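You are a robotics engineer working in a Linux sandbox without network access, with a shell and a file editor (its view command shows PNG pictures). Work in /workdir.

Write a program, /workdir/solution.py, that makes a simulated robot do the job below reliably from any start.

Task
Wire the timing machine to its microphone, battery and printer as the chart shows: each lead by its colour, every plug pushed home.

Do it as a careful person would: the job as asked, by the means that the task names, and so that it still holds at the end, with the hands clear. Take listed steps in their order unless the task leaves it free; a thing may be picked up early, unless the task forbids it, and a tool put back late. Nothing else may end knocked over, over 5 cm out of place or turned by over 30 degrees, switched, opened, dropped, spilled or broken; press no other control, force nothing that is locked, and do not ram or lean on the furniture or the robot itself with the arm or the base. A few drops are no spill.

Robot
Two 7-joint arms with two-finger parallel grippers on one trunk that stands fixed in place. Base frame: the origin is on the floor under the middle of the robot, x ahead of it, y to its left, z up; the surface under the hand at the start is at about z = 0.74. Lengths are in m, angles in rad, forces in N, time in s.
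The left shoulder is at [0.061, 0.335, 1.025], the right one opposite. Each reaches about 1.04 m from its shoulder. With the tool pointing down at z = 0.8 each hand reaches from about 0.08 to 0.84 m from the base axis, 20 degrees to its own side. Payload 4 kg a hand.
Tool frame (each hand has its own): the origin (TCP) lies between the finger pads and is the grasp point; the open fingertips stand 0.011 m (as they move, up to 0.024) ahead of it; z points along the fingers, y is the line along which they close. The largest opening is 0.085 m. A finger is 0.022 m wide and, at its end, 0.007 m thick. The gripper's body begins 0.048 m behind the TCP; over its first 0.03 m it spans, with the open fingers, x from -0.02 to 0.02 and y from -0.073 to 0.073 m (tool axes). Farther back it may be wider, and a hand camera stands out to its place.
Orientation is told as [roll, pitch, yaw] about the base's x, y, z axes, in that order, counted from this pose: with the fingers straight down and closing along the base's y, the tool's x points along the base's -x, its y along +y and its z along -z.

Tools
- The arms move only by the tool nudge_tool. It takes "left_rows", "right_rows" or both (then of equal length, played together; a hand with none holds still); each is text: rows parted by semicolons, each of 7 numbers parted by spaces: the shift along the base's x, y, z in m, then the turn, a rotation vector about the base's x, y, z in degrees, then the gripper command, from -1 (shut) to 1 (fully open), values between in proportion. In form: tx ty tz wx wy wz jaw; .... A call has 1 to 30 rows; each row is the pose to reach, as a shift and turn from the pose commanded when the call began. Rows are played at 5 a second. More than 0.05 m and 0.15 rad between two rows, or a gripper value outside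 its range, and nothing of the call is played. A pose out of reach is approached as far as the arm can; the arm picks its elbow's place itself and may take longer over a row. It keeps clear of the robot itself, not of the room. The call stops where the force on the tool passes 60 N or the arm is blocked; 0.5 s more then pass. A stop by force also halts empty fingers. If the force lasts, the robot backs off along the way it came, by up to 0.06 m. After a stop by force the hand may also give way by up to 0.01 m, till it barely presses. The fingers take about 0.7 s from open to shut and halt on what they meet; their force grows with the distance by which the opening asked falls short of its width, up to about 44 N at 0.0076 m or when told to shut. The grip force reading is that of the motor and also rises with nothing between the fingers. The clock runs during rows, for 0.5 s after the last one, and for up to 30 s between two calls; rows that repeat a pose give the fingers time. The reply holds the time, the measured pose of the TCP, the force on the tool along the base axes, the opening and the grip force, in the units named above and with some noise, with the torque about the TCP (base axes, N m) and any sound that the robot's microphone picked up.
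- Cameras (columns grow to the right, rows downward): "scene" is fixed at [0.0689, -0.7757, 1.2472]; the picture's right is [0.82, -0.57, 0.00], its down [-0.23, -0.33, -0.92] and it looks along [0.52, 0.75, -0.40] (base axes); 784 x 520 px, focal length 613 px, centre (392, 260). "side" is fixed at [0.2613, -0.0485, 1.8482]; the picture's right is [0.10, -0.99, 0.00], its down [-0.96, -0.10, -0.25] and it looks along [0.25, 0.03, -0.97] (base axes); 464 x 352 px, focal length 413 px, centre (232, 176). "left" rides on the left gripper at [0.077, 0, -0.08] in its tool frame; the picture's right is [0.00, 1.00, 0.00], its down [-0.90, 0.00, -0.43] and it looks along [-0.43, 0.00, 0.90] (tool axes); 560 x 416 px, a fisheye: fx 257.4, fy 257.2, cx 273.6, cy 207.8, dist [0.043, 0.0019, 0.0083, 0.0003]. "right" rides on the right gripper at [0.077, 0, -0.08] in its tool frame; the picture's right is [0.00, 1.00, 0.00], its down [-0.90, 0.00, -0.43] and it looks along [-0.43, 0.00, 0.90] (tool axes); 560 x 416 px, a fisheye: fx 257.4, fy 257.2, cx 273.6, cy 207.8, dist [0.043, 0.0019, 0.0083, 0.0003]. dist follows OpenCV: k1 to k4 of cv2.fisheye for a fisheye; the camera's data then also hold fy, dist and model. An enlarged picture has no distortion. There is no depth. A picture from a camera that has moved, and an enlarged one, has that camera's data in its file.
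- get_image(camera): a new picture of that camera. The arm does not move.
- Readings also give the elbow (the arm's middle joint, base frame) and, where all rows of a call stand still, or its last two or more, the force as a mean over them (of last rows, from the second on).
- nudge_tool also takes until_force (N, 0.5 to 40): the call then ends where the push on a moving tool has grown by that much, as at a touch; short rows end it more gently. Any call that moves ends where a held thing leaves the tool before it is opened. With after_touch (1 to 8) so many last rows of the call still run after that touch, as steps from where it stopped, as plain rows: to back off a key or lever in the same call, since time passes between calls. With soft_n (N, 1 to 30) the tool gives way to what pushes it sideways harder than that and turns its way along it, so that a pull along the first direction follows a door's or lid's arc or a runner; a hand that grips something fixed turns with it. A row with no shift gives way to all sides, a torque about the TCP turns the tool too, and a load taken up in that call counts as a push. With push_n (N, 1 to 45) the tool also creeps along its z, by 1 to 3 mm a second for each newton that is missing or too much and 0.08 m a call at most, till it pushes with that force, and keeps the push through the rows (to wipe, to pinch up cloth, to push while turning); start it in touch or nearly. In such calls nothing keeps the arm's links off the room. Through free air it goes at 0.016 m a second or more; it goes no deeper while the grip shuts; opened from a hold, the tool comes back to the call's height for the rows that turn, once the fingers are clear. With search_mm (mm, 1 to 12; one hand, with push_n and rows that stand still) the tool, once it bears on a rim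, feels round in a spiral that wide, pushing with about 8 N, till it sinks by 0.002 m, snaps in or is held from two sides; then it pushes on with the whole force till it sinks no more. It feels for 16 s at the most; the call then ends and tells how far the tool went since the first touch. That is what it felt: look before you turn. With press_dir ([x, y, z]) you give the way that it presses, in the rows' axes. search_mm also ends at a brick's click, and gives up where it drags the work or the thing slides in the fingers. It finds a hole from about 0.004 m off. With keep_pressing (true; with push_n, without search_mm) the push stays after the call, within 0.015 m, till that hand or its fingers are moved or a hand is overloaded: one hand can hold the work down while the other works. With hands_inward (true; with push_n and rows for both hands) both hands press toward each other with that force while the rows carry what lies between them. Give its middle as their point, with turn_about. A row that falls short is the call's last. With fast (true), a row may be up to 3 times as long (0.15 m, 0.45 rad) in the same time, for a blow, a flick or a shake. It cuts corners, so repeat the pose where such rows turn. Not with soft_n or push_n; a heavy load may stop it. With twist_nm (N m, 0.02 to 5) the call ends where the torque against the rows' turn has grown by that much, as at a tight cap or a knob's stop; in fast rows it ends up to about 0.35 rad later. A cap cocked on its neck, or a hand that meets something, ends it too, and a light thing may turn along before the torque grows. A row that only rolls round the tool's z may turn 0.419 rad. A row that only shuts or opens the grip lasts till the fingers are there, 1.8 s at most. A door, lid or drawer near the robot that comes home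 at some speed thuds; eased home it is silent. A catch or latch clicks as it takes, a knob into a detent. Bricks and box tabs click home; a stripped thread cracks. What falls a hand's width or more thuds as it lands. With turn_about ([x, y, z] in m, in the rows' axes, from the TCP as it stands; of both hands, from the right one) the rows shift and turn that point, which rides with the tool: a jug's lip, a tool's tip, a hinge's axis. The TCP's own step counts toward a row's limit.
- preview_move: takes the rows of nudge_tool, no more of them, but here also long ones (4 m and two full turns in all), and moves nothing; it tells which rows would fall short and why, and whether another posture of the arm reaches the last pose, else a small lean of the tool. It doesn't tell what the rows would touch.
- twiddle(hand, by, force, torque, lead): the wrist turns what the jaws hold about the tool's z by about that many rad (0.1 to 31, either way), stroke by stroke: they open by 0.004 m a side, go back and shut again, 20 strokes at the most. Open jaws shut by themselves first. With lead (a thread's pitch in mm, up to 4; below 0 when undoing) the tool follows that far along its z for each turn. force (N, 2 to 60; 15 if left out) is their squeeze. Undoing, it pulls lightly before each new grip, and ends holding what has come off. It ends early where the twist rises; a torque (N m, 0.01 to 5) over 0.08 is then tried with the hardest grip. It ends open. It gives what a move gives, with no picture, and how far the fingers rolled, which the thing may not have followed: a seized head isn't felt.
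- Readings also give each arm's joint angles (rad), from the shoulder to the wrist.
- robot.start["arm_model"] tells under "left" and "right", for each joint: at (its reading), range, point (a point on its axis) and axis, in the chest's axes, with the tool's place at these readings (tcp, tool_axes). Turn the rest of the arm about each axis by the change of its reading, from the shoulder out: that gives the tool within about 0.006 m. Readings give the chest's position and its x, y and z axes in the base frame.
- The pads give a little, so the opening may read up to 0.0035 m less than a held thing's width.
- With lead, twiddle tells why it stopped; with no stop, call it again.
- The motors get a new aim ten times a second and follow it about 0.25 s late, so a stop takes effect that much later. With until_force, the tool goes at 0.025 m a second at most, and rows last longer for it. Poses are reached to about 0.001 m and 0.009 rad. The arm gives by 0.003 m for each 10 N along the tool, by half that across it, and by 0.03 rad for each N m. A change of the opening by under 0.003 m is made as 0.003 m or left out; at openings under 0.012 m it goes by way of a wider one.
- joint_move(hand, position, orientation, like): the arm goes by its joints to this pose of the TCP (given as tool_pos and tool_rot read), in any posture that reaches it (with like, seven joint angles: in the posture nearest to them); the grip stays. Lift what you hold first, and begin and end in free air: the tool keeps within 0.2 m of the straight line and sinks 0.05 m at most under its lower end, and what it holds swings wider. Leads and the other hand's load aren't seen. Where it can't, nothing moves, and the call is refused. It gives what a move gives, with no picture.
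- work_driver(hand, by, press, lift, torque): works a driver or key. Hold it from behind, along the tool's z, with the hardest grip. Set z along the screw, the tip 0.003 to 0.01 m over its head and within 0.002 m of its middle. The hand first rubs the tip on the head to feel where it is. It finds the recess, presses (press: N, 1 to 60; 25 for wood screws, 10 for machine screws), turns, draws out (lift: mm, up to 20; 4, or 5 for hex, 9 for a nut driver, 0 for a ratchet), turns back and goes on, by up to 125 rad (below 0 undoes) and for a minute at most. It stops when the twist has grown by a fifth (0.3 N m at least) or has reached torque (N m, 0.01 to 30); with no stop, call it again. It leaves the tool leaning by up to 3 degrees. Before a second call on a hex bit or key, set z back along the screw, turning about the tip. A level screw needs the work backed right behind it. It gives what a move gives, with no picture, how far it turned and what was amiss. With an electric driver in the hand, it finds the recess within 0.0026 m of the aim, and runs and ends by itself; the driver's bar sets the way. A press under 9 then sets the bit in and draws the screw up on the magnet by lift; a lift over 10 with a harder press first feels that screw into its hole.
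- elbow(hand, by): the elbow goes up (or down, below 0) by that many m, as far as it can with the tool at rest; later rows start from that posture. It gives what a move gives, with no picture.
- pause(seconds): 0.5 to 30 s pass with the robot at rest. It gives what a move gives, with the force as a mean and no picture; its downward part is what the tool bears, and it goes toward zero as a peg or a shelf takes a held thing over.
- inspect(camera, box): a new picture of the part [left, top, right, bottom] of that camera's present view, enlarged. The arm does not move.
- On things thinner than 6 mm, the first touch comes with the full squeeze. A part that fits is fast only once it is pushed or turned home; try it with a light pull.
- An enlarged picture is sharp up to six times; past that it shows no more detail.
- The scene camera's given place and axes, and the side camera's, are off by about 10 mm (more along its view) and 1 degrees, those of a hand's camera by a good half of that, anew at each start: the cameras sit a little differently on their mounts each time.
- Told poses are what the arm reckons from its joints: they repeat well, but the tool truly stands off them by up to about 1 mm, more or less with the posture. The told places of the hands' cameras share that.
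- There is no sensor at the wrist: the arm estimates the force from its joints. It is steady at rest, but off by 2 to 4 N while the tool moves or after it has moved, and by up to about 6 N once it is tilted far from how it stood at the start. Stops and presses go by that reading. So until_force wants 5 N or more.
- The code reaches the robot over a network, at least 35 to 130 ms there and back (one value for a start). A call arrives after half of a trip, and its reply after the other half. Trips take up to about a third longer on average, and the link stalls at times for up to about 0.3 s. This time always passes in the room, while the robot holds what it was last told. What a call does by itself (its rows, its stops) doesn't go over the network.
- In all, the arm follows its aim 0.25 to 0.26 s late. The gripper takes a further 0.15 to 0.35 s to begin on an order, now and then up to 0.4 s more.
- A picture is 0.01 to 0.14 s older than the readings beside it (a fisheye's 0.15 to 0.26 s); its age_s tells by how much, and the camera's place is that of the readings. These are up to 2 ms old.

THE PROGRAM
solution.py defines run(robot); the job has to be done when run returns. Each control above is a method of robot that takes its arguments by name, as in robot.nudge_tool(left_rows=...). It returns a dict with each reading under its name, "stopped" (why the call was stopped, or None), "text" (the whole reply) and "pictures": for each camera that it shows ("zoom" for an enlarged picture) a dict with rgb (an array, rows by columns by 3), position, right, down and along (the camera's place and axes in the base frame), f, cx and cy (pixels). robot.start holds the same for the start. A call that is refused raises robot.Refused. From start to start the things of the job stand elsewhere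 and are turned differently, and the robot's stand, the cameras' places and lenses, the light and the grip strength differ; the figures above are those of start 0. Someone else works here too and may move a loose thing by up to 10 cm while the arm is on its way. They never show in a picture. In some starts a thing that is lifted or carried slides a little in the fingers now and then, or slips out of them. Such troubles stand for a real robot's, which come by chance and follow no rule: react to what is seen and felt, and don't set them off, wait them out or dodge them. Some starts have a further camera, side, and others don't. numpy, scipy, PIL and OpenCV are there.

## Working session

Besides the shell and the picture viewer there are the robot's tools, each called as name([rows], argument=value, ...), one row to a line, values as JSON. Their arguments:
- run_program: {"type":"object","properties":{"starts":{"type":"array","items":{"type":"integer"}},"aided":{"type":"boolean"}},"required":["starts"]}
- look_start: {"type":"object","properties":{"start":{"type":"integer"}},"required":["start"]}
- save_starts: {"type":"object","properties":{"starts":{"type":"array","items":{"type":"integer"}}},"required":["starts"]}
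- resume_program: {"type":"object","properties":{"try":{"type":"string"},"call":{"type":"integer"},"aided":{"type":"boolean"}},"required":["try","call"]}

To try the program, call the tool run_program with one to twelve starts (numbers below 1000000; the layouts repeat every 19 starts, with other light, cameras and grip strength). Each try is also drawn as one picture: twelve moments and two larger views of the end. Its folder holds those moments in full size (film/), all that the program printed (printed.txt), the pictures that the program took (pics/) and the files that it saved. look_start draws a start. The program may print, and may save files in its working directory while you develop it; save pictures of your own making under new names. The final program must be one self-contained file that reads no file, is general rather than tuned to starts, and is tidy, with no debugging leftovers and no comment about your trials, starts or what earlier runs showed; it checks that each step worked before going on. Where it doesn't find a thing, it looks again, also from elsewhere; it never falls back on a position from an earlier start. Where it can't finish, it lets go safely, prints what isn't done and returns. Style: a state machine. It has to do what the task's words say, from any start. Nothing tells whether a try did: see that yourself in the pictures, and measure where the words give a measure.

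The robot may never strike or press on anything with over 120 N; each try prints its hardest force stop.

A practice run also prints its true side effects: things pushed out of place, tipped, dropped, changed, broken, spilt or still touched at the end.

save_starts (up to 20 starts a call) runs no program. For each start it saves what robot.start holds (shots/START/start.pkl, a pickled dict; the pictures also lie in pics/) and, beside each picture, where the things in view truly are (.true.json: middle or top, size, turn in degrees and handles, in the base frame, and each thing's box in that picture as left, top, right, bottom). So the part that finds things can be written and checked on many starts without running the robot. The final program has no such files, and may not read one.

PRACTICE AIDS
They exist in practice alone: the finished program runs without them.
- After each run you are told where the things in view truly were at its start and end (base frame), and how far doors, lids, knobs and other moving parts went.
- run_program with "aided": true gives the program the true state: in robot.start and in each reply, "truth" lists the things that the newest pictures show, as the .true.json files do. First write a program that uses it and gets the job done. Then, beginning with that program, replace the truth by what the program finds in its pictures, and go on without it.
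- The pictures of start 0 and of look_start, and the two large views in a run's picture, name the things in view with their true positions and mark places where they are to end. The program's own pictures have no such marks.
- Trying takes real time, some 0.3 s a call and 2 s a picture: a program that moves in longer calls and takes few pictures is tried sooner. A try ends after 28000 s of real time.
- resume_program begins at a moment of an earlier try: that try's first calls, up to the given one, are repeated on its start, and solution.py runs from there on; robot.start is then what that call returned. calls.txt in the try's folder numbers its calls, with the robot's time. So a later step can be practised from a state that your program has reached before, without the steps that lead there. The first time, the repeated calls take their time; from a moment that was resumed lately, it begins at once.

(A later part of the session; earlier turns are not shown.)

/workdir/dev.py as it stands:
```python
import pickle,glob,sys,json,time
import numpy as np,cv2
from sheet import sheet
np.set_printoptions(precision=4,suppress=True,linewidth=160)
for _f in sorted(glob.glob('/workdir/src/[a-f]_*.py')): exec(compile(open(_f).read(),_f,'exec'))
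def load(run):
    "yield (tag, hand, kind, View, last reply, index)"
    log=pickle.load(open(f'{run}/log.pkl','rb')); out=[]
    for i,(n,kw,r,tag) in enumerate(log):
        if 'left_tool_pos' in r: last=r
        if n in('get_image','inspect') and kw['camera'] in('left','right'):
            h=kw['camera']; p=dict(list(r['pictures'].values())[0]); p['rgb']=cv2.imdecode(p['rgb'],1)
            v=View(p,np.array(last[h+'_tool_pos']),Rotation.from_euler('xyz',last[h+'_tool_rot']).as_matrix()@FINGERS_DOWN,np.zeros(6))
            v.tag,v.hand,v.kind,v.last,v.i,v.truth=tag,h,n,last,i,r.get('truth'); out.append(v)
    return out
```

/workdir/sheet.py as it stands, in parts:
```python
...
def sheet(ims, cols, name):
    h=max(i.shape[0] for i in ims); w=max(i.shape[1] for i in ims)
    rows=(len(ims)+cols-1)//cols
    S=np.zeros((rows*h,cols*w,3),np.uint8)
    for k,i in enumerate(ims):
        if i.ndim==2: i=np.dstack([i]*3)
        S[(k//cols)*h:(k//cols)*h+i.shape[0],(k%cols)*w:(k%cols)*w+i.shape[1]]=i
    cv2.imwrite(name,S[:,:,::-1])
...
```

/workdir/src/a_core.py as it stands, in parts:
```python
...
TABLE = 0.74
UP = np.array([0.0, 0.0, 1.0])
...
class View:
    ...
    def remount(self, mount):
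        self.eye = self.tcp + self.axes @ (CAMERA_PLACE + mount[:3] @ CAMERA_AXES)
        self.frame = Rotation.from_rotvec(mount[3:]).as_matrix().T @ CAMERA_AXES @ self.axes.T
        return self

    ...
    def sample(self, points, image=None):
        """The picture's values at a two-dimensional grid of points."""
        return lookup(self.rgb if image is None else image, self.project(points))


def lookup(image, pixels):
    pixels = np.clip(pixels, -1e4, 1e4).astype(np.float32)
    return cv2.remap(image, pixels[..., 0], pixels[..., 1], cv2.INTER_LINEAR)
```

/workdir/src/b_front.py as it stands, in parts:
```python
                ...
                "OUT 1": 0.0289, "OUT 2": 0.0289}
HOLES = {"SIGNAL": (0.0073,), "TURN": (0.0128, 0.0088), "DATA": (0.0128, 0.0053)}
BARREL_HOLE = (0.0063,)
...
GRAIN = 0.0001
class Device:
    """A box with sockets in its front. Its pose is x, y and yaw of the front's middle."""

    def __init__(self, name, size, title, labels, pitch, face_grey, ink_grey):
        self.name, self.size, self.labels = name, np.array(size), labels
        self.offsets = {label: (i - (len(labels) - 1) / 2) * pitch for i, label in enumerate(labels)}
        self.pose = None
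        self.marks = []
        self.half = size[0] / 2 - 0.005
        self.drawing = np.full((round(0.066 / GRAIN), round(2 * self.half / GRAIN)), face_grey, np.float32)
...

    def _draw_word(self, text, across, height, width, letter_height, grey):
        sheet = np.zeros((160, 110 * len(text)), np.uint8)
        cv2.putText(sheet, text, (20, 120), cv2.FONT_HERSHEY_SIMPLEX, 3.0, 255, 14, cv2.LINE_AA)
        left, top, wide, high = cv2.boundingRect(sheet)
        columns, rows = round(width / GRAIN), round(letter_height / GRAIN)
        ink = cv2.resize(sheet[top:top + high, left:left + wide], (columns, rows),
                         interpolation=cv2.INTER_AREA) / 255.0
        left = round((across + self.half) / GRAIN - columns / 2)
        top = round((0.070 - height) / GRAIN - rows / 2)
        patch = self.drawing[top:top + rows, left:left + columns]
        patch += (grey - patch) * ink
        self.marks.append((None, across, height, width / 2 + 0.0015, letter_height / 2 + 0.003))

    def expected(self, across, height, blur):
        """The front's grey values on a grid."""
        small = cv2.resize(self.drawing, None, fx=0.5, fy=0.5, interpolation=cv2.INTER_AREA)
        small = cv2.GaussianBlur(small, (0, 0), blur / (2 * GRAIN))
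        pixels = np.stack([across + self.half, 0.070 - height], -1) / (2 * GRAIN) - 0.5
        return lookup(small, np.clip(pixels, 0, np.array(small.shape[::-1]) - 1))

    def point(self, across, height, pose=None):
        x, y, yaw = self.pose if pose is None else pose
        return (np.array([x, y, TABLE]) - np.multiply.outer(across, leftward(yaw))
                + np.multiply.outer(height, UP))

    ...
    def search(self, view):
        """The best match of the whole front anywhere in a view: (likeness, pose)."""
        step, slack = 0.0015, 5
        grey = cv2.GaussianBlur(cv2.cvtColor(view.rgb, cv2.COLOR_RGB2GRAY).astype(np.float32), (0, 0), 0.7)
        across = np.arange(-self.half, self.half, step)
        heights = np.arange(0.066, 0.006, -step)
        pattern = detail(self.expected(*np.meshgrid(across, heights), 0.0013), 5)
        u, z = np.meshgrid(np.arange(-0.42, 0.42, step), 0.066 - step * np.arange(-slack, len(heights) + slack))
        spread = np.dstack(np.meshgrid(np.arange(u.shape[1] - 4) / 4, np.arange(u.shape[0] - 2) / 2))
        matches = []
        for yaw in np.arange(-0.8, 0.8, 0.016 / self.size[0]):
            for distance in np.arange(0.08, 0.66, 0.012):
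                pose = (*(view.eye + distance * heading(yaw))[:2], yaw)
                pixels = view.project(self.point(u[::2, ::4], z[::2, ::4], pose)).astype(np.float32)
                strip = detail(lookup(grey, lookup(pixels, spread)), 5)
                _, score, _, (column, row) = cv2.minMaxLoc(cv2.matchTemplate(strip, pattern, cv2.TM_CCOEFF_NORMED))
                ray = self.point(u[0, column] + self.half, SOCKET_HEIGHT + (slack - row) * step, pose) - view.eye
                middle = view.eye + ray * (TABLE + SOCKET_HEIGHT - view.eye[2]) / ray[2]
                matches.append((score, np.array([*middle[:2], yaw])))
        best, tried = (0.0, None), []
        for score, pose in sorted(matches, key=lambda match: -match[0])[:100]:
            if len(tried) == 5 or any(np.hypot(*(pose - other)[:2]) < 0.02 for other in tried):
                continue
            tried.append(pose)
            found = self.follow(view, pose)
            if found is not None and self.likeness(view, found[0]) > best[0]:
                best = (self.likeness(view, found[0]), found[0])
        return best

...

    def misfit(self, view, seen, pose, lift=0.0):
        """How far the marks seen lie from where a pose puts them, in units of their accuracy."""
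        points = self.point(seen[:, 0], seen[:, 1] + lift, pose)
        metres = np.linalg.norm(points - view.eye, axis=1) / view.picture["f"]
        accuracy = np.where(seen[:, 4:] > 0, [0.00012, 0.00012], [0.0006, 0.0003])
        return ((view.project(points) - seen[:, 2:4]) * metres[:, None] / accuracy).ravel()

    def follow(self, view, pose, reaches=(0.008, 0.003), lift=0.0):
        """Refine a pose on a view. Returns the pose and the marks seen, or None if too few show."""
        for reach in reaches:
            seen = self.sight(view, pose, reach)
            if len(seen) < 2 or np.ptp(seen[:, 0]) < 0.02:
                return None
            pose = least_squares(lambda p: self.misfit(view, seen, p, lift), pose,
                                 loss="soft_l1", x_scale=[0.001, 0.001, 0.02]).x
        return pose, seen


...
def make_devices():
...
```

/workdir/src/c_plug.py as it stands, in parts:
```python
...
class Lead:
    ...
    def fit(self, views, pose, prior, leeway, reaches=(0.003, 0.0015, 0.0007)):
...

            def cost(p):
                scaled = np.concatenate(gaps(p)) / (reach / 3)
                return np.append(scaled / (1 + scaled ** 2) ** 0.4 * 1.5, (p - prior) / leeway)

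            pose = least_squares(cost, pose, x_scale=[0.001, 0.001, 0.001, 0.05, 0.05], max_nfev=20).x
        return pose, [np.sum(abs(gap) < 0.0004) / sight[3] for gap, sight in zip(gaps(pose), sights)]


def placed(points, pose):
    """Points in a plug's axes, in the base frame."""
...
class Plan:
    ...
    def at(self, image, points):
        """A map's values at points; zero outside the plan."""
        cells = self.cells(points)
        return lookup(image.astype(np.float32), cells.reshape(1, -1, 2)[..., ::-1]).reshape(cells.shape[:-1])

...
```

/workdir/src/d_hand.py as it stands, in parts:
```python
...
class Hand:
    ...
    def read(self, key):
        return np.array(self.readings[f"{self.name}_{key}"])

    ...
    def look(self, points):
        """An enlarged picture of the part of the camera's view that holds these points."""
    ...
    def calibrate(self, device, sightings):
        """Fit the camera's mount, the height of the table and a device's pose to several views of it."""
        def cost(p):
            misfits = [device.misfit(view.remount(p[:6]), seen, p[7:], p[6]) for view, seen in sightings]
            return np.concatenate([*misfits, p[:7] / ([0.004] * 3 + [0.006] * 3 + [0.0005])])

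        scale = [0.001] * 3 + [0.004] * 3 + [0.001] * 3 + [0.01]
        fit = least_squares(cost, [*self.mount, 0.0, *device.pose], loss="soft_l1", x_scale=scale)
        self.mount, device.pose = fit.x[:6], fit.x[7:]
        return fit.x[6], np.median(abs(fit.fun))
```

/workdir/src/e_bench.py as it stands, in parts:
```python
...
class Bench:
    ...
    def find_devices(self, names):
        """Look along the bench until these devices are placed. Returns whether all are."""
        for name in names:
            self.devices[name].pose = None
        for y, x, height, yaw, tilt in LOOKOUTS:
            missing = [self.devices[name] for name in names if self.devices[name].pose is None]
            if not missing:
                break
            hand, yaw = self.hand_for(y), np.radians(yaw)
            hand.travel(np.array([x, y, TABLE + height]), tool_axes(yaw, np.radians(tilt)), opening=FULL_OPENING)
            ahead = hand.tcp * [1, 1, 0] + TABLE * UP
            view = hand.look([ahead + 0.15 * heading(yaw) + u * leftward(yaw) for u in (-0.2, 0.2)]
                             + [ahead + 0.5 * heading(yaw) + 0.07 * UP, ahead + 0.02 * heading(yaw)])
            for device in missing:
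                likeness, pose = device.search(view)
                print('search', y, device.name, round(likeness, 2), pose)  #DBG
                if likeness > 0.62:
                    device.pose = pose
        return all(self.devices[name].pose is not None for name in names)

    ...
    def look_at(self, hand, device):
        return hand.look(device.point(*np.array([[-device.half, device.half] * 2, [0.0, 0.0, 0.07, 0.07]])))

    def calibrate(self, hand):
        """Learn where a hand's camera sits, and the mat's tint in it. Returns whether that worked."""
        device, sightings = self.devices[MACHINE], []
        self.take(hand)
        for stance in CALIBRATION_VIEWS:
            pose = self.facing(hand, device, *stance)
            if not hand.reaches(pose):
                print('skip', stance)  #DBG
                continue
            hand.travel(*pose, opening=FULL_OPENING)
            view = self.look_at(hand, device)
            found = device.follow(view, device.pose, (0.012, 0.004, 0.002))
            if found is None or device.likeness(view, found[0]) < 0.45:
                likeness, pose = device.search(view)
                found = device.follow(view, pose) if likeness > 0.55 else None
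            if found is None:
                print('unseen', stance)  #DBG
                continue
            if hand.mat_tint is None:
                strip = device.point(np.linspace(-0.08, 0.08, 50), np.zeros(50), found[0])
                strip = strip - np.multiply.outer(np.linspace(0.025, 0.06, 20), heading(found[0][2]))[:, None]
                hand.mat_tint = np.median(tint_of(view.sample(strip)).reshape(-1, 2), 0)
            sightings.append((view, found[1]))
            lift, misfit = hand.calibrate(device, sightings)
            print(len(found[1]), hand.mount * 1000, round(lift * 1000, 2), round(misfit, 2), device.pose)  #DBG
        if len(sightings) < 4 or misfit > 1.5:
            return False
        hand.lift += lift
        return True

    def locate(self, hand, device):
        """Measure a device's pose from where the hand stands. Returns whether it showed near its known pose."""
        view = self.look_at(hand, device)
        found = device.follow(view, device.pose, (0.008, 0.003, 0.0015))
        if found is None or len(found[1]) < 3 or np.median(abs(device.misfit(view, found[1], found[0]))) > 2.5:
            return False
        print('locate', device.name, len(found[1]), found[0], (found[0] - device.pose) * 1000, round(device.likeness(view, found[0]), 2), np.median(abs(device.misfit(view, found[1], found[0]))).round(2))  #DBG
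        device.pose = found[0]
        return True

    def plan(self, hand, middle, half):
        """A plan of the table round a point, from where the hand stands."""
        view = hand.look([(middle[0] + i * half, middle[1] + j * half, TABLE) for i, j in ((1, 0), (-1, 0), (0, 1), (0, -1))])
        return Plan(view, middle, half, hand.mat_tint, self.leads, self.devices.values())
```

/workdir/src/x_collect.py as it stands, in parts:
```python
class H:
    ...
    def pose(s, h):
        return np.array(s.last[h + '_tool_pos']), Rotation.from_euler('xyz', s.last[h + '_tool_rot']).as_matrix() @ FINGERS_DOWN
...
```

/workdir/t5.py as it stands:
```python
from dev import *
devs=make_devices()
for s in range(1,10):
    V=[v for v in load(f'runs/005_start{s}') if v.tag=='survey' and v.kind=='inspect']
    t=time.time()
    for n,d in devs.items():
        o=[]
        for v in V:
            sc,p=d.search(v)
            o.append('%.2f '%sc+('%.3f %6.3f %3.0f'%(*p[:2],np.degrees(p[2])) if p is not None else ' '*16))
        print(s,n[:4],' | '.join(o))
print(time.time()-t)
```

run_program(starts=[0,2], aided=true)

```text
start 0: the program ran to its end; ended at 89 s after 80 calls; force stops 0; side effects: none; picture: runs/007_start0/film.png
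truly, at the start (base frame, m): yellow lead middle [0.413, 0.278, 0.743]; yellow plug middle [0.522, 0.316, 0.746], turned -92.0 degrees; yellow plug middle [0.519, 0.232, 0.746], turned -92.0 degrees; blue lead middle [0.414, 0.135, 0.743]; blue plug middle [0.526, 0.153, 0.746], turned -103.0 degrees; blue plug middle [0.508, 0.071, 0.746], turned -103.0 degrees; red lead middle [0.422, -0.05, 0.743]; red plug middle [0.511, 0.018, 0.746], turned -74.0 degrees; red plug middle [0.533, -0.063, 0.746], turned -74.0 degrees; white lead middle [0.43, -0.166, 0.743]; white plug middle [0.536, -0.129, 0.745], turned -93.0 degrees; white plug middle [0.532, -0.213, 0.745], turned -93.0 degrees; green lead middle [0.357, -0.309, 0.742]; green plug middle [0.452, -0.248, 0.746], turned -80.0 degrees; green plug middle [0.467, -0.331, 0.746], turned -80.0 degrees; battery pack middle [0.714, -0.152, 0.775], turned -84.0 degrees
truly, at the end (base frame, m): yellow lead middle [0.413, 0.278, 0.743]; yellow plug middle [0.522, 0.316, 0.746], turned -92.0 degrees; yellow plug middle [0.519, 0.232, 0.746], turned -92.0 degrees; blue lead middle [0.414, 0.135, 0.743]; blue plug middle [0.526, 0.153, 0.746], turned -103.0 degrees; blue plug middle [0.508, 0.071, 0.746], turned -103.0 degrees; red lead middle [0.422, -0.05, 0.743]; red plug middle [0.511, 0.018, 0.746], turned -74.0 degrees; red plug middle [0.533, -0.063, 0.746], turned -74.0 degrees; white lead middle [0.43, -0.166, 0.743]; white plug middle [0.536, -0.129, 0.745], turned -93.0 degrees; white plug middle [0.532, -0.213, 0.745], turned -93.0 degrees; green lead middle [0.357, -0.309, 0.742]; green plug middle [0.452, -0.248, 0.746], turned -80.0 degrees; green plug middle [0.467, -0.331, 0.746], turned -80.0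 degrees; timing machine middle [0.689, 0.042, 0.811], turned -87.0 degrees
705]
search 0.12 microphone 0.95 [ 0.6176  0.2241 -0.0529]
search 0.12 timing machine 0.93 [0.6238 0.0283 0.0538]
search 0.12 battery 0.0 None
search 0.12 printer 0.0 None
search 0.3 battery 0.0 None
search 0.3 printer 0.0 None
search -0.2 battery 0.71 [ 0.6575 -0.1593  0.1099]
search -0.2 printer 0.88 [ 0.6613 -0.2979 -0.2025]
5 [ 0.0168 -5.2529  5.0701  3.9861 -0.7877 -0.8161] 0.07 0.24 [0.625  0.0372 0.0503]
9 [ 0.206   0.0874 10.8868  2.7757 -1.5006 -1.1602] 0.08 0.17 [0.6331 0.0376 0.0517]
9 [ 0.1187  0.757  11.1396  5.2718 -2.6897 -4.8233] -0.64 0.34 [0.6337 0.0373 0.0559]
9 [-0.255   1.3675 11.1942  6.22    0.8778 -3.8094] -0.08 0.31 [0.6333 0.0379 0.0551]
9 [ 0.97    1.715  11.4345  7.5919 -0.1794 -1.6149] -0.42 0.29 [0.6333 0.0388 0.0527]
8 [ 0.8137  1.9525 11.3704  8.3752 -0.5949 -0.979 ] -0.28 0.31 [0.6333 0.0385 0.0516]
9 [-0.1345  1.327  11.3481  6.0598  1.844  -2.346 ] -0.2 0.39 [0.6333 0.0383 0.0537]
9 [-0.1376  1.3323 11.3596  6.0052  1.8785 -2.2957] -0.17 0.36 [0.6333 0.0383 0.0537]
CAL right True [-0.1376  1.3323 11.3596  6.0052  1.8785 -2.2957] -0.00017477797033064394 [-0.0735  0.0141]
locate battery 4 [ 0.6543 -0.1594  0.1119] [-3.2065 -0.1495  2.0371] 0.77 0.18
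locate printer 5 [ 0.6579 -0.2936 -0.1871] [-3.4362  4.2568 15.4632] 0.63 0.15
locate timing machine 9 [0.6339 0.0385 0.0554] [0.6382 0.139  1.6834] 0.94 0.22
9 [ 0.0002  0.0195 -0.0194 -1.7169  4.3539  4.3714] -0.0 0.27 [0.6276 0.0303 0.047 ]
9 [ 6.3921  4.2697  5.0686 -4.6196  7.9615  2.0419] 0.08 0.32 [0.6344 0.0381 0.049 ]
9 [ 5.2527  3.5679  3.9814 -6.399   8.5867 -2.446 ] 0.42 0.4 [0.6338 0.0371 0.055 ]
8 [ 4.8881  3.7484  3.9324 -5.7862  9.9244 -2.4861] 0.57 0.38 [0.6337 0.0371 0.0556]
9 [ 4.761   3.6071  3.9948 -6.5656 10.3722 -2.5249] 0.73 0.34 [0.6337 0.0371 0.0552]
8 [ 4.1494  3.0722  4.2106 -6.7158 13.6921 -2.86  ] 0.31 0.41 [0.6333 0.0374 0.0556]
9 [ 5.0363  3.2784  4.3173 -6.0422 10.9079 -2.2505] 0.26 0.5 [0.6333 0.0374 0.0549]
9 [  4.8885   1.9618   4.3682 -10.4135  11.5335  -1.9701] 0.1 0.5 [0.6333 0.0374 0.0539]
CAL left True [  4.8885   1.9618   4.3682 -10.4135  11.5335  -1.9701] 9.740187947874149e-05 [-0.1384  0.0482]
NOT LOCATED microphone
locate timing machine 9 [0.633  0.0375 0.0556] [-0.2932  0.0945  1.6954] 0.94 0.16
TRUE battery pack [ 0.6543 -0.1583] 0.10471975511965978 [0.112, 0.12, 0.07]
DEV {'microphone': [0.6176, 0.2241, -0.0529], 'timing machine': [0.633, 0.0375, 0.0556], 'battery': [0.6543, -0.1594, 0.1119], 'printer': [0.6579, -0.2936, -0.1871]}

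start 2: the program ran to its end; ended at 125 s after 86 calls; force stops 0; side effects: none; picture: runs/007_start2/film.png
truly, at the start (base frame, m): yellow lead middle [0.265, 0.433, 0.743]; yellow plug middle [0.378, 0.461, 0.746], turned -98.0 degrees; yellow plug middle [0.367, 0.377, 0.746], turned -98.0 degrees; blue lead middle [0.27, 0.236, 0.743]; blue plug middle [0.375, 0.279, 0.746], turned -90.0 degrees; blue plug middle [0.376, 0.195, 0.746], turned -90.0 degrees; red lead middle [0.293, 0.126, 0.744]; red plug middle [0.402, 0.152, 0.746], turned -98.0 degrees; red plug middle [0.39, 0.069, 0.746], turned -98.0 degrees; white lead middle [0.273, 0.075, 0.743]; white plug middle [0.38, 0.11, 0.745], turned -94.0 degrees; white plug middle [0.374, 0.027, 0.745], turned -94.0 degrees; green lead middle [0.26, -0.133, 0.743]; green plug middle [0.364, -0.091, 0.746], turned -90.0 degrees; green plug middle [0.364, -0.175, 0.746], turned -90.0 degrees; microphone stand middle [0.546, 0.37, 0.797], turned -94.0 degrees
truly, at the end (base frame, m): yellow lead middle [0.265, 0.433, 0.743]; yellow plug middle [0.378, 0.461, 0.746], turned -98.0 degrees; yellow plug middle [0.367, 0.377, 0.746], turned -98.0 degrees; blue lead middle [0.27, 0.236, 0.743]; blue plug middle [0.375, 0.279, 0.746], turned -90.0 degrees; blue plug middle [0.376, 0.195, 0.746], turned -90.0 degrees; red lead middle [0.293, 0.126, 0.744]; red plug middle [0.402, 0.152, 0.746], turned -98.0 degrees; red plug middle [0.39, 0.069, 0.746], turned -98.0 degrees; white lead middle [0.273, 0.075, 0.743]; white plug middle [0.38, 0.11, 0.745], turned -94.0 degrees; white plug middle [0.374, 0.027, 0.745], turned -94.0 degrees; green lead middle [0.26, -0.133, 0.743];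 green plug middle [0.364, -0.091, 0.746], turned -90.0 degrees; green plug middle [0.364, -0.175, 0.746], turned -90.0 degrees; timing machine middle [0.54, 0.189, 0.811], turned -89.0 degrees
rch 0.12 printer 0.0 None
search 0.3 microphone 0.9 [ 0.4797  0.3726 -0.0608]
search 0.3 timing machine 0.0 None
search 0.3 battery 0.0 None
search 0.3 printer 0.0 None
search -0.2 timing machine 0.0 None
search -0.2 battery 0.0 None
search -0.2 printer 0.94 [ 0.4642 -0.1569 -0.2668]
search 0.1 timing machine 0.6 [0.4717 0.188  0.0164]
search 0.1 battery 0.78 [ 0.4782  0.007  -0.0835]
search 0.2 timing machine 0.8 [0.4735 0.1874 0.026 ]
9 [-0.0022  0.327  -0.3226  2.0915 -3.0628 -3.1343] -0.01 0.15 [0.4848 0.1787 0.0015]
9 [ 8.9221  1.0801 -0.2245  4.2578 -2.1157 -7.7608] 0.01 0.18 [0.4847 0.1879 0.0088]
9 [ 8.2677  2.6193 -1.1351  9.8038 -0.8167 -9.5432] 0.37 0.23 [0.4842 0.1876 0.0111]
8 [  8.209    1.8853  -0.9718   7.6716  -2.9582 -10.6936] 0.17 0.46 [0.4845 0.187  0.0117]
skip (0.22, -25, 22, -20)
8 [ 8.5993  2.5685 -0.9246 10.5985 -0.142  -9.4927] 0.05 0.47 [0.484  0.1881 0.0113]
9 [ 8.4765  2.766  -0.8694 11.336   0.3085 -9.427 ] -0.02 0.42 [0.484  0.1881 0.0113]
9 [ 8.6841  2.6437 -0.8145 10.863  -0.4171 -9.3223] -0.04 0.38 [0.4841 0.1881 0.0109]
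CAL right True [ 8.6841  2.6437 -0.8145 10.863  -0.4171 -9.3223] -4.179612931655881e-05 [-0.1563  0.0976]
NOT LOCATED battery
locate printer 5 [ 0.4629 -0.1492 -0.2534] [-1.2879  7.7479 13.4043] 0.37 0.17
locate timing machine 9 [0.4842 0.188  0.0104] [ 0.1231 -0.1637 -0.459 ] 0.94 0.2
6 [ 0.      3.6711 -3.6224 -0.9334  0.7879  0.7938] -0.06 0.2 [0.4793 0.1902 0.0187]
8 [-3.7566  4.5322 -2.9711 -1.3894  2.3636  4.4399] -0.06 0.17 [0.4807 0.1869 0.0119]
9 [-2.7612  5.185   0.1501  1.6627  2.0282  6.3003] -2.37 0.26 [0.4827 0.1879 0.009 ]
9 [-2.7679  5.2995  0.0553  1.5281  4.958   7.5355] -1.8 0.39 [0.482  0.1886 0.0073]
9 [-3.6664  5.4218 -0.192   2.3722  6.137   6.6074] -1.69 0.4 [0.4819 0.188  0.0092]
9 [-2.4954  6.4352 -0.3938  1.7645  4.5007  4.6488] -0.94 0.76 [0.4827 0.1888 0.0113]
9 [-3.3651  6.6889 -0.3298  3.2519  7.2202  3.33  ] -1.32 0.68 [0.4827 0.1888 0.0134]
9 [-2.3572  7.0403 -0.182   4.6569  3.8418  3.6553] -1.33 0.67 [0.4827 0.1888 0.0128]
CAL left True [-2.3572  7.0403 -0.182   4.6569  3.8418  3.6553] -0.001327729768926035 [-0.1218  0.0804]
NOT LOCATED microphone
locate timing machine 9 [0.4828 0.1888 0.0123] [ 0.1446 -0.0357 -0.4816] 0.95 0.16
TRUE microphone stand [0.4901 0.3739] -0.06981317007977318 [0.112, 0.112, 0.114]
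DEV {'microphone': [0.4797, 0.3726, -0.0608], 'timing machine': [0.4828, 0.1888, 0.0123], 'battery': [0.4782, 0.007, -0.0835], 'printer': [0.4629, -0.1492, -0.2534]}
```

```bash
cd /workdir; cat >> dev.py <<'E'
def load2(run):
    N=pickle.load(open(f'{run}/notes.pkl','rb')); V=load(run)
    for v in V:
        v.tcp=v.tcp-N['lift'][v.hand]*UP; v.remount(N['mount'][v.hand])
    D=make_devices()
    for n,d in D.items(): d.pose=N['dev'][n]
    return V,N,D
E
cat > t13.py <<'E'
from dev import *
ims=[]
for s in (0,2):
    V,N,D=load2(f'runs/007_start{s}')
    for v in V:
        if v.tag.startswith('locate') and 'timing' not in v.tag:
            d=D[v.tag[7:]]; l,p=d.search(v); print(s,d.name,l,p)
            p=d.pose if p is None else p
            u,z=np.meshgrid(np.arange(-0.056,0.056,0.0002),np.arange(0.07,0,-0.0002))
            ims.append(np.vstack([v.sample(d.point(u,z,p)),np.dstack([d.expected(u,z,0.0002)]*3).astype(np.uint8)]))
sheet(ims,3,'v/a.png')
E
python t13.py
```

```text
0 battery 0.0 None
0 printer 0.6341898441314697 [ 0.6579 -0.2936 -0.1871]
0 microphone 0.6188250184059143 [ 0.6278  0.2353 -0.0485]
2 battery 0.0 None
2 printer 0.0 None
2 microphone 0.0 None
```

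View /workdir/v/a.png

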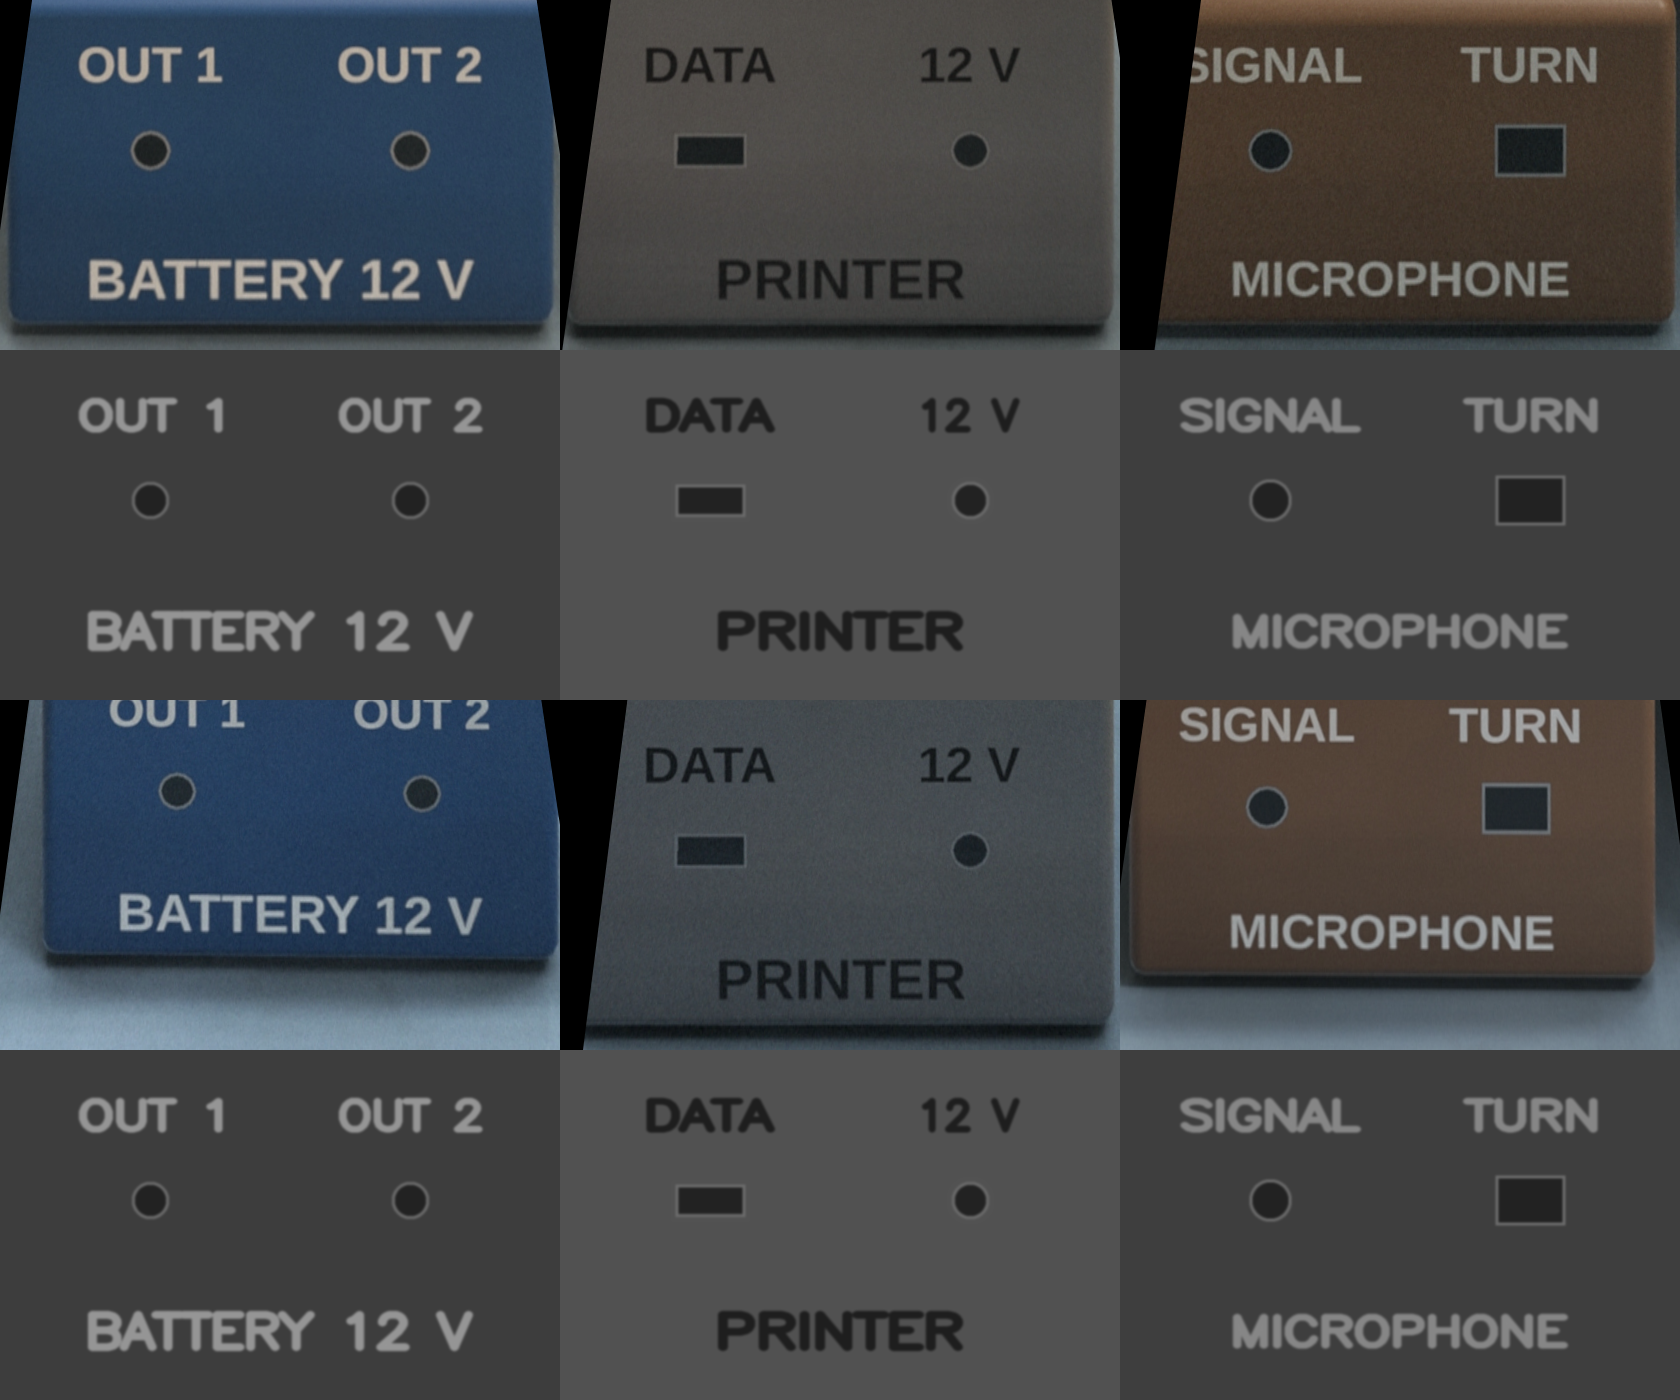

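```bash
cd /workdir; python - <<'E'
s=open('/workdir/src/b_front.py').read()
old=s[s.index('    def _draw_word('):s.index('    def expected(')]
new='''    def _draw_word(self, text, across, height, width, letter_height, grey):
        letters = []
        for letter in text:
            sheet = np.zeros((160, 160), np.uint8)
            cv2.putText(sheet, letter, (20, 120), cv2.FONT_HERSHEY_SIMPLEX, 3.0, 255, 12, cv2.LINE_AA)
            left, top, wide, high = cv2.boundingRect(sheet)
            margin = 0 if letter in "ATVY" else 6
            glyph = sheet[top:top + high, left:left + wide] if wide else sheet
            glyph = cv2.resize(glyph, (LETTER_WIDTHS.get(letter, 72) - 2 * margin, 70))
            letters.append(np.pad(glyph, ((0, 0), (margin, margin))))
        sheet = np.hstack(letters)
        left, _, wide, _ = cv2.boundingRect(sheet)
        columns, rows = round(width / GRAIN), round(letter_height / GRAIN)
        ink = cv2.resize(sheet[:, left:left + wide], (columns, rows)) / 255.0
        left = round((across + self.half) / GRAIN - columns / 2)
        top = round((0.070 - height) / GRAIN - rows / 2)
        patch = self.drawing[top:top + rows, left:left + columns]
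        patch += (grey - patch) * ink
        self.marks.append((None, across, height, width / 2 + 0.0015, letter_height / 2 + 0.003))

'''
s=s.replace(old,new)
s=s.replace('''HOLES = {''','''LETTER_WIDTHS = {" ": 28, "I": 28, "1": 56, "2": 56, "L": 61, "T": 61, "E": 67, "P": 67, "S": 67, "V": 67,
                 "Y": 67, "G": 78, "O": 78, "M": 83}
HOLES = {''')
s=s.replace('''Its pose is x, y and yaw of the front's middle."""''','''Its pose is x, y, yaw and lift of the front's middle."""''')
s=s.replace('''        x, y, yaw = self.pose if pose is None else pose
        return (np.array([x, y, TABLE]) -''','''        x, y, yaw, lift = self.pose if pose is None else pose
        return (np.array([x, y, TABLE + lift]) -''')
s=s.replace("[:2], yaw)\n","[:2], yaw, 0.0)\n").replace("np.array([*middle[:2], yaw])","np.array([*middle[:2], yaw, 0.0])")
s=s.replace("found = self.follow(view, pose)\n","found = self.follow(view, pose, leeway=0.004)\n")
s=s.replace("def misfit(self, view, seen, pose, lift=0.0):","def misfit(self, view, seen, pose):").replace("seen[:, 1] + lift, pose)","seen[:, 1], pose)")
s=s.replace("reaches=(0.008, 0.003), lift=0.0):","reaches=(0.008, 0.003), leeway=0.0002):")
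s=s.replace('''lambda p: self.misfit(view, seen, p, lift), pose,
                                 loss="soft_l1", x_scale=[0.001, 0.001, 0.02]).x''','''lambda p: np.append(self.misfit(view, seen, p), p[3] / leeway), pose,
                                 loss="soft_l1", x_scale=[0.001, 0.001, 0.02, 0.001]).x''')
open('/workdir/src/b_front.py','w').write(s)

s=open('/workdir/src/a_core.py').read()
s=s.replace("cv2.INTER_LINEAR)","cv2.INTER_LINEAR, borderMode=cv2.BORDER_REPLICATE)")
open('/workdir/src/a_core.py','w').write(s)

s=open('/workdir/src/c_plug.py').read()
s=s.replace('''        """A map's values at points; zero outside the plan."""''','''        """A map's values at points."""''')
open('/workdir/src/c_plug.py','w').write(s)

s=open('/workdir/src/d_hand.py').read()
old=s[s.index('        def cost(p):'):]
new='''        def cost(p):
            misfits = [device.misfit(view.remount(p[:6]), seen, p[6:]) for view, seen in sightings]
            return np.concatenate([*misfits, p[:6] / np.repeat([0.004, 0.006], 3), p[9:] / 0.0005])

        scale = [0.001] * 3 + [0.004] * 3 + [0.001, 0.001, 0.01, 0.001]
        fit = least_squares(cost, [*self.mount, *device.pose], loss="soft_l1", x_scale=scale)
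        self.mount, device.pose = fit.x[:6], fit.x[6:]
        return np.median(abs(fit.fun))
'''
s=s.replace(old,new).replace('''Fit the camera's mount, the height of the table and a device's pose to several views of it."""''','''Fit the camera's mount and a device's pose to several views of it. Returns the misfit left."""''')
open('/workdir/src/d_hand.py','w').write(s)

s=open('/workdir/src/e_bench.py').read()
s=s.replace("device.pose = pose\n","device.pose = pose * [1, 1, 1, 0]\n")
s=s.replace("return hand.look(device.point(*np.array([[-device.half, device.half] * 2, [0.0, 0.0, 0.07, 0.07]])))","half = device.half + 0.02\n        return hand.look(device.point(np.array([-half, half, -half, half]), np.array([-0.01, -0.01, 0.08, 0.08])))")
s=s.replace("found = device.follow(view, device.pose, (0.012, 0.004, 0.002))","found = device.follow(view, device.pose, (0.014, 0.004, 0.002), 0.004)")
s=s.replace("found = device.follow(view, pose) if","found = device.follow(view, pose, (0.003,), 0.004) if")
s=s.replace("lift, misfit = hand.calibrate","misfit = hand.calibrate").replace("round(lift * 1000, 2), ","")
s=s.replace("hand.lift += lift\n","hand.lift += device.pose[3]\n        device.pose[3] = 0.0\n")
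s=s.replace("found = device.follow(view, device.pose, (0.008, 0.003, 0.0015))","found = device.follow(view, device.pose, (0.022, 0.004, 0.0015))")
open('/workdir/src/e_bench.py','w').write(s)
E
sed -i "s/d.pose=N\['dev'\]\[n\]/d.pose=np.resize(np.append(N['dev'][n],0),4)/" dev.py; sed -i "s/'%.3f %6.3f %3.0f'%(\*p\[:2\],np.degrees(p\[2\]))/'%.3f %6.3f %3.0f %4.1f'%(*p[:2],np.degrees(p[2]),p[3]*1000)/; s/' '\*16/' '*21/" t5.py; python t13.py; python t5.py
```

```text
0 battery 0.9465055465698242 [ 0.6546 -0.1594  0.112  -0.0003]
0 printer 0.9697868227958679 [ 0.6581 -0.2936 -0.1871 -0.0002]
0 microphone 0.0 None
2 battery 0.9444649815559387 [ 0.4896  0.002  -0.0931 -0.0001]
2 printer 0.9746598601341248 [ 0.4634 -0.1493 -0.2534 -0.0005]
2 microphone 0.9809706211090088 [ 0.4881  0.374  -0.0659  0.0001]
1 micr 0.98 0.549  0.344  -2  2.6 | 0.37 0.507  0.309  -0 34.1 | 0.00                       | 0.00                      
1 timi 0.97 0.571  0.152   5  0.1 | 0.96 0.568  0.152   5  1.9 | 0.00                       | 0.88 0.577  0.153   6 -7.0
1 batt 0.00                       | 0.94 0.581 -0.034  -2 -0.1 | 0.94 0.588 -0.033  -2 -7.8 | 0.93 0.587 -0.033  -2 -5.8
1 prin 0.00                       | 0.54 0.579  0.154   4 -6.1 | 0.96 0.574 -0.186   0 -6.9 | 0.96 0.573 -0.186  -0 -5.3
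2 micr 0.97 0.486  0.376  -3 -7.2 | 0.00                       | 0.00                       | 0.00                      
2 timi 0.96 0.480  0.190   1 -4.8 | 0.95 0.481  0.190   1 -7.1 | 0.00                       | 0.00                      
2 batt 0.00                       | 0.92 0.486  0.004  -5 -4.7 | 0.00                       | 0.93 0.491 -0.006  -6 -0.5
2 prin 0.00                       | 0.00                       | 0.00                       | 0.95 0.465 -0.158 -15 -3.3
3 micr 0.96 0.617  0.388   4 -6.9 | 0.66 0.607  0.380   1 -0.4 | 0.00                       | 0.00                      
3 timi 0.95 0.636  0.198  -1 -7.1 | 0.95 0.635  0.198  -1 -7.3 | 0.00                       | 0.85 0.636  0.198  -1 -3.4
3 batt 0.00                       | 0.91 0.624 -0.000   1 -7.6 | 0.92 0.623 -0.001   1 -2.9 | 0.92 0.624 -0.001   1 -2.1
3 prin 0.56 0.645  0.196  -2 -12.6 | 0.79 0.603 -0.131  -4 -3.3 | 0.95 0.607 -0.136  -6 -2.4 | 0.95 0.608 -0.136  -6 -1.1
4 micr 0.96 0.566  0.329   4 -2.5 | 0.72 0.561  0.326   2 -0.5 | 0.00                       | 0.00                      
4 timi 0.94 0.556  0.138   0  1.8 | 0.96 0.557  0.137   0 -1.8 | 0.00                       | 0.89 0.563  0.143   0  1.5
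4 batt 0.00                       | 0.92 0.567 -0.040   1  2.1 | 0.90 0.575 -0.035   1  0.3 | 0.92 0.573 -0.037   1  5.2
4 prin 0.00                       | 0.54 0.566  0.139  -1 -8.6 | 0.96 0.582 -0.188   9  4.6 | 0.96 0.580 -0.187   9  8.8
5 micr 0.97 0.646  0.320   4  5.3 | 0.95 0.646  0.322   4  3.1 | 0.00                       | 0.00                      
5 timi 0.95 0.646  0.137  -4  7.6 | 0.95 0.646  0.137  -4  5.6 | 0.00                       | 0.94 0.644  0.142  -5 -3.3
5 batt 0.00                       | 0.92 0.621 -0.051  -1  7.1 | 0.92 0.619 -0.046  -3 -3.3 | 0.91 0.621 -0.044  -3 -6.3
5 prin 0.56 0.663  0.130  -5 -1.6 | 0.56 0.661  0.138  -6 -2.5 | 0.95 0.636 -0.192   4 -6.5 | 0.94 0.639 -0.193   4 -9.7
6 micr 0.96 0.527  0.185   2 -6.0 | 0.96 0.526  0.185   2 -5.4 | 0.00                       | 0.75 0.533  0.177   2  1.9
6 timi 0.00                       | 0.94 0.557 -0.003  -9 -6.0 | 0.72 0.567 -0.007  -8 -3.0 | 0.96 0.565 -0.010  -8  0.8
6 batt 0.00                       | 0.00                       | 0.92 0.530 -0.201  -6  1.2 | 0.92 0.527 -0.200  -6  5.1
6 prin 0.00                       | 0.55 0.562 -0.005  -9 -10.2 | 0.96 0.550 -0.347   1  4.1 | 0.00                      
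7 micr 0.93 0.503  0.377  10  1.8 | 0.00                       | 0.00                       | 0.00                      
7 timi 0.97 0.491  0.199   2  2.6 | 0.95 0.492  0.198   2  1.3 | 0.00                       | 0.50 0.503  0.197   0  6.6
7 batt 0.00                       | 0.93 0.533  0.006  -6  1.7 | 0.66 0.546  0.006  -6  3.6 | 0.94 0.544  0.006  -7  4.2
7 prin 0.52 0.498  0.197   1 -4.2 | 0.55 0.499  0.202   0 -6.8 | 0.96 0.557 -0.135  -4  4.1 | 0.96 0.559 -0.135  -4  1.4
8 micr 0.97 0.522  0.175   9  0.8 | 0.97 0.523  0.175   9 -1.8 | 0.00                       | 0.72 0.524  0.176   4 -1.9
8 timi 0.00                       | 0.96 0.522 -0.005  -2  0.7 | 0.64 0.529  0.003  -2 -9.0 | 0.96 0.527  0.001  -2 -6.0
8 batt 0.00                       | 0.00                       | 0.93 0.527 -0.197   0 -5.7 | 0.92 0.525 -0.196   1 -1.3
8 prin 0.00                       | 0.54 0.528 -0.007  -3 -4.7 | 0.95 0.547 -0.330  -4 -3.3 | 0.00                      
9 micr 0.89 0.769  0.214  33  0.5 | 0.89 0.770  0.213  33 -0.3 | 0.00                       | 0.52 0.755  0.206  32 -5.6
9 timi 0.93 0.711  0.044  -5  0.5 | 0.95 0.711  0.043  -5 -0.6 | 0.88 0.696  0.037  -5 -5.3 | 0.96 0.698  0.037  -5 -5.7
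9 batt 0.00                       | 0.92 0.695 -0.147   1  0.6 | 0.93 0.682 -0.154   1 -5.3 | 0.92 0.681 -0.153   1 -3.8
9 prin 0.53 0.720  0.039  -5 -4.1 | 0.55 0.722  0.042  -6 -6.0 | 0.00                       | 0.93 0.700 -0.299 -25 -5.3
18.48020625114441
```

```bash
cd /workdir; grep depth runs/004_start0/printed.txt | sed -e "s/joints allow[^]]*]//g" | awk '{print}' | cut -c1-135 | sed -n '1,17p;35,50p;62,82p'
```

```text
0 depth -2.9 side 0.3 up 0.0 [-0.4, -0.5, -0.2] [0.12, -0.2, -0.05] None []
1 depth -1.4 side 0.2 up 0.1 [-0.1, -0.2, -0.4] [0.01, -0.09, 0.03] None []
2 depth -0.1 side 0.7 up 0.0 [-0.4, 0.0, -0.5] [0.03, -0.06, 0.15] None []
3 depth 1.1 side 0.5 up 0.0 [-2.1, -1.0, 0.5] [0.09, 0.0, 0.08] None []
4 depth 2.0 side 0.6 up 0.1 [-3.7, -1.3, 0.3] [0.11, -0.04, 0.08] None []
5 depth 2.7 side 0.6 up 0.2 [-4.8, -1.4, 1.2] [0.07, 0.06, 0.08] None []
6 depth 3.7 side 0.4 up 0.2 [-6.1, -1.5, 1.6] [0.1, 0.07, 0.12] None []
7 depth 4.2 side 0.5 up 0.2 [-8.1, -2.4, 2.0] [-0.04, 0.04, 0.05] None []
8 depth 4.9 side 0.6 up 0.2 [-9.9, -2.1, 2.9] [0.01, 0.09, 0.06] None []
9 depth 5.3 side 0.7 up 0.3 [-12.2, -2.4, 3.3] [-0.02, 0.07, 0.06] None []
10 depth 5.8 side 0.8 up 0.3 [-13.5, -2.6, 3.8] [-0.14, 0.12, -0.03] None []
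11 depth 8.6 side 0.6 up 0.2 [-11.4, -1.4, 3.3] [-0.16, 0.06, -0.09] None ['heard: snap']
12 depth 10.0 side 0.7 up 0.2 [-11.8, -2.4, 3.8] [-0.13, -0.01, -0.09] None []
13 depth 10.0 side 0.7 up 0.2 [-14.5, -3.1, 4.7] [-0.13, 0.01, -0.1] None []
14 depth 10.2 side 0.8 up 0.0 [-16.8, -3.8, 5.6] [-0.15, 0.05, -0.1] None []
15 depth 10.3 side 0.8 up -0.1 [-19.4, -4.6, 6.7] [-0.22, 0.13, -0.07] None []
0 depth -2.6 side 0.3 up 0.1 [-0.6, 1.0, -0.9] [-0.13, -0.25, 0.04] None []
2 depth 0.8 side -0.2 up -0.5 [-0.5, 1.0, -0.6] [-0.18, 0.06, -0.06] None []
3 depth 2.1 side 0.5 up -0.5 [-2.3, 1.6, 0.3] [-0.21, 0.09, -0.01] None []
4 depth 2.4 side 0.4 up -0.4 [-3.2, 1.9, 0.5] [-0.18, 0.08, 0.0] None []
5 depth 3.1 side 0.4 up -0.4 [-5.0, 1.3, 0.1] [-0.09, -0.06, -0.03] None []
6 depth 3.9 side 0.9 up -0.3 [-7.3, 1.8, 1.4] [-0.04, -0.03, 0.0] None []
7 depth 4.5 side 0.9 up -0.3 [-8.1, 2.0, 1.6] [-0.09, 0.01, 0.03] None []
8 depth 6.2 side 1.3 up -0.3 [-7.9, 1.7, 1.2] [-0.07, 0.04, 0.03] None []
9 depth 6.2 side 1.3 up -0.3 [-10.7, 2.1, 2.4] [-0.06, 0.07, 0.02] None []
10 depth 8.6 side 0.8 up -0.2 [-8.4, 1.8, 1.8] [-0.17, 0.16, 0.0] None ['heard: snap']
11 depth 9.0 side 0.8 up -0.2 [-11.0, 2.4, 3.0] [-0.15, 0.19, 0.0] None []
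12 depth 10.1 side 1.4 up -0.1 [-13.2, 3.2, 3.5] [-0.23, 0.18, -0.07] None []
13 depth 10.3 side 1.6 up -0.1 [-14.8, 3.8, 3.8] [-0.18, 0.24, -0.11] None []
14 depth 11.2 side 1.7 up -0.2 [-15.9, 3.6, 4.5] [-0.04, 0.24, -0.15] None []
15 depth 12.5 side 2.5 up -0.1 [-15.6, 5.1, 4.1] [-0.19, 0.04, -0.07] None []
0 depth -1.7 side 0.4 up 0.0 [-0.2, -2.2, 0.9] [0.38, -0.15, 0.16] None []
1 depth -1.1 side -0.0 up 0.2 [-1.3, -0.6, -0.7] [0.23, -0.34, 0.17] None []
13 depth 15.2 side 0.2 up -0.3 [-4.7, 0.1, -2.7] [0.29, 0.08, 0.27] None []
14 depth 16.5 side 0.1 up -0.2 [-4.7, 0.8, -2.2] [0.19, 0.08, 0.27] None []
15 depth 17.3 side 0.4 up -0.4 [-5.2, 1.0, -1.2] [0.25, 0.19, 0.31] None []
16 depth 18.2 side 0.4 up -0.2 [-7.3, 0.6, -0.1] [0.25, 0.15, 0.42] None []
17 depth 18.7 side 0.3 up -0.1 [-9.2, 1.8, 0.7] [0.12, 0.16, 0.32] None []
18 depth 19.3 side 0.3 up -0.3 [-11.8, 2.1, 1.4] [0.05, 0.08, 0.21] None []
19 depth 19.5 side 0.3 up -0.3 [-12.3, 2.1, 1.4] [0.05, 0.07, 0.21] None []
20 depth 19.8 side 0.7 up -0.3 [-13.8, 2.1, 2.8] [-0.02, 0.2, 0.18] None []
21 depth 21.7 side 0.7 up -0.3 [-14.4, 2.1, 3.1] [-0.05, 0.08, 0.14] None []
22 depth 23.1 side 0.5 up -0.3 [-14.4, 1.5, 4.0] [0.17, 0.11, 0.25] None []
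23 depth 24.9 side 0.7 up -0.4 [-16.4, 2.0, 1.8] [0.1, -0.29, 0.25] None []
24 depth 26.7 side 0.6 up -0.4 [-15.9, 1.6, 2.1] [0.03, -0.09, 0.23] None []
25 depth 27.5 side 0.9 up -0.4 [-15.5, 3.3, 1.3] [-0.12, -0.1, 0.17] None []
26 depth 28.8 side 0.6 up -0.5 [-16.3, 4.3, 2.6] [-0.18, -0.04, 0.1] None []
27 depth 30.3 side 1.1 up -0.4 [-17.0, 3.0, 3.7] [-0.06, 0.03, 0.15] None ['heard: snap']
28 depth 31.1 side 1.3 up -0.5 [-17.9, 2.9, 2.7] [0.02, -0.04, 0.14] None []
29 depth 32.5 side 1.3 up -0.5 [-16.6, 3.7, 3.9] [0.03, 0.22, 0.13] None []
```

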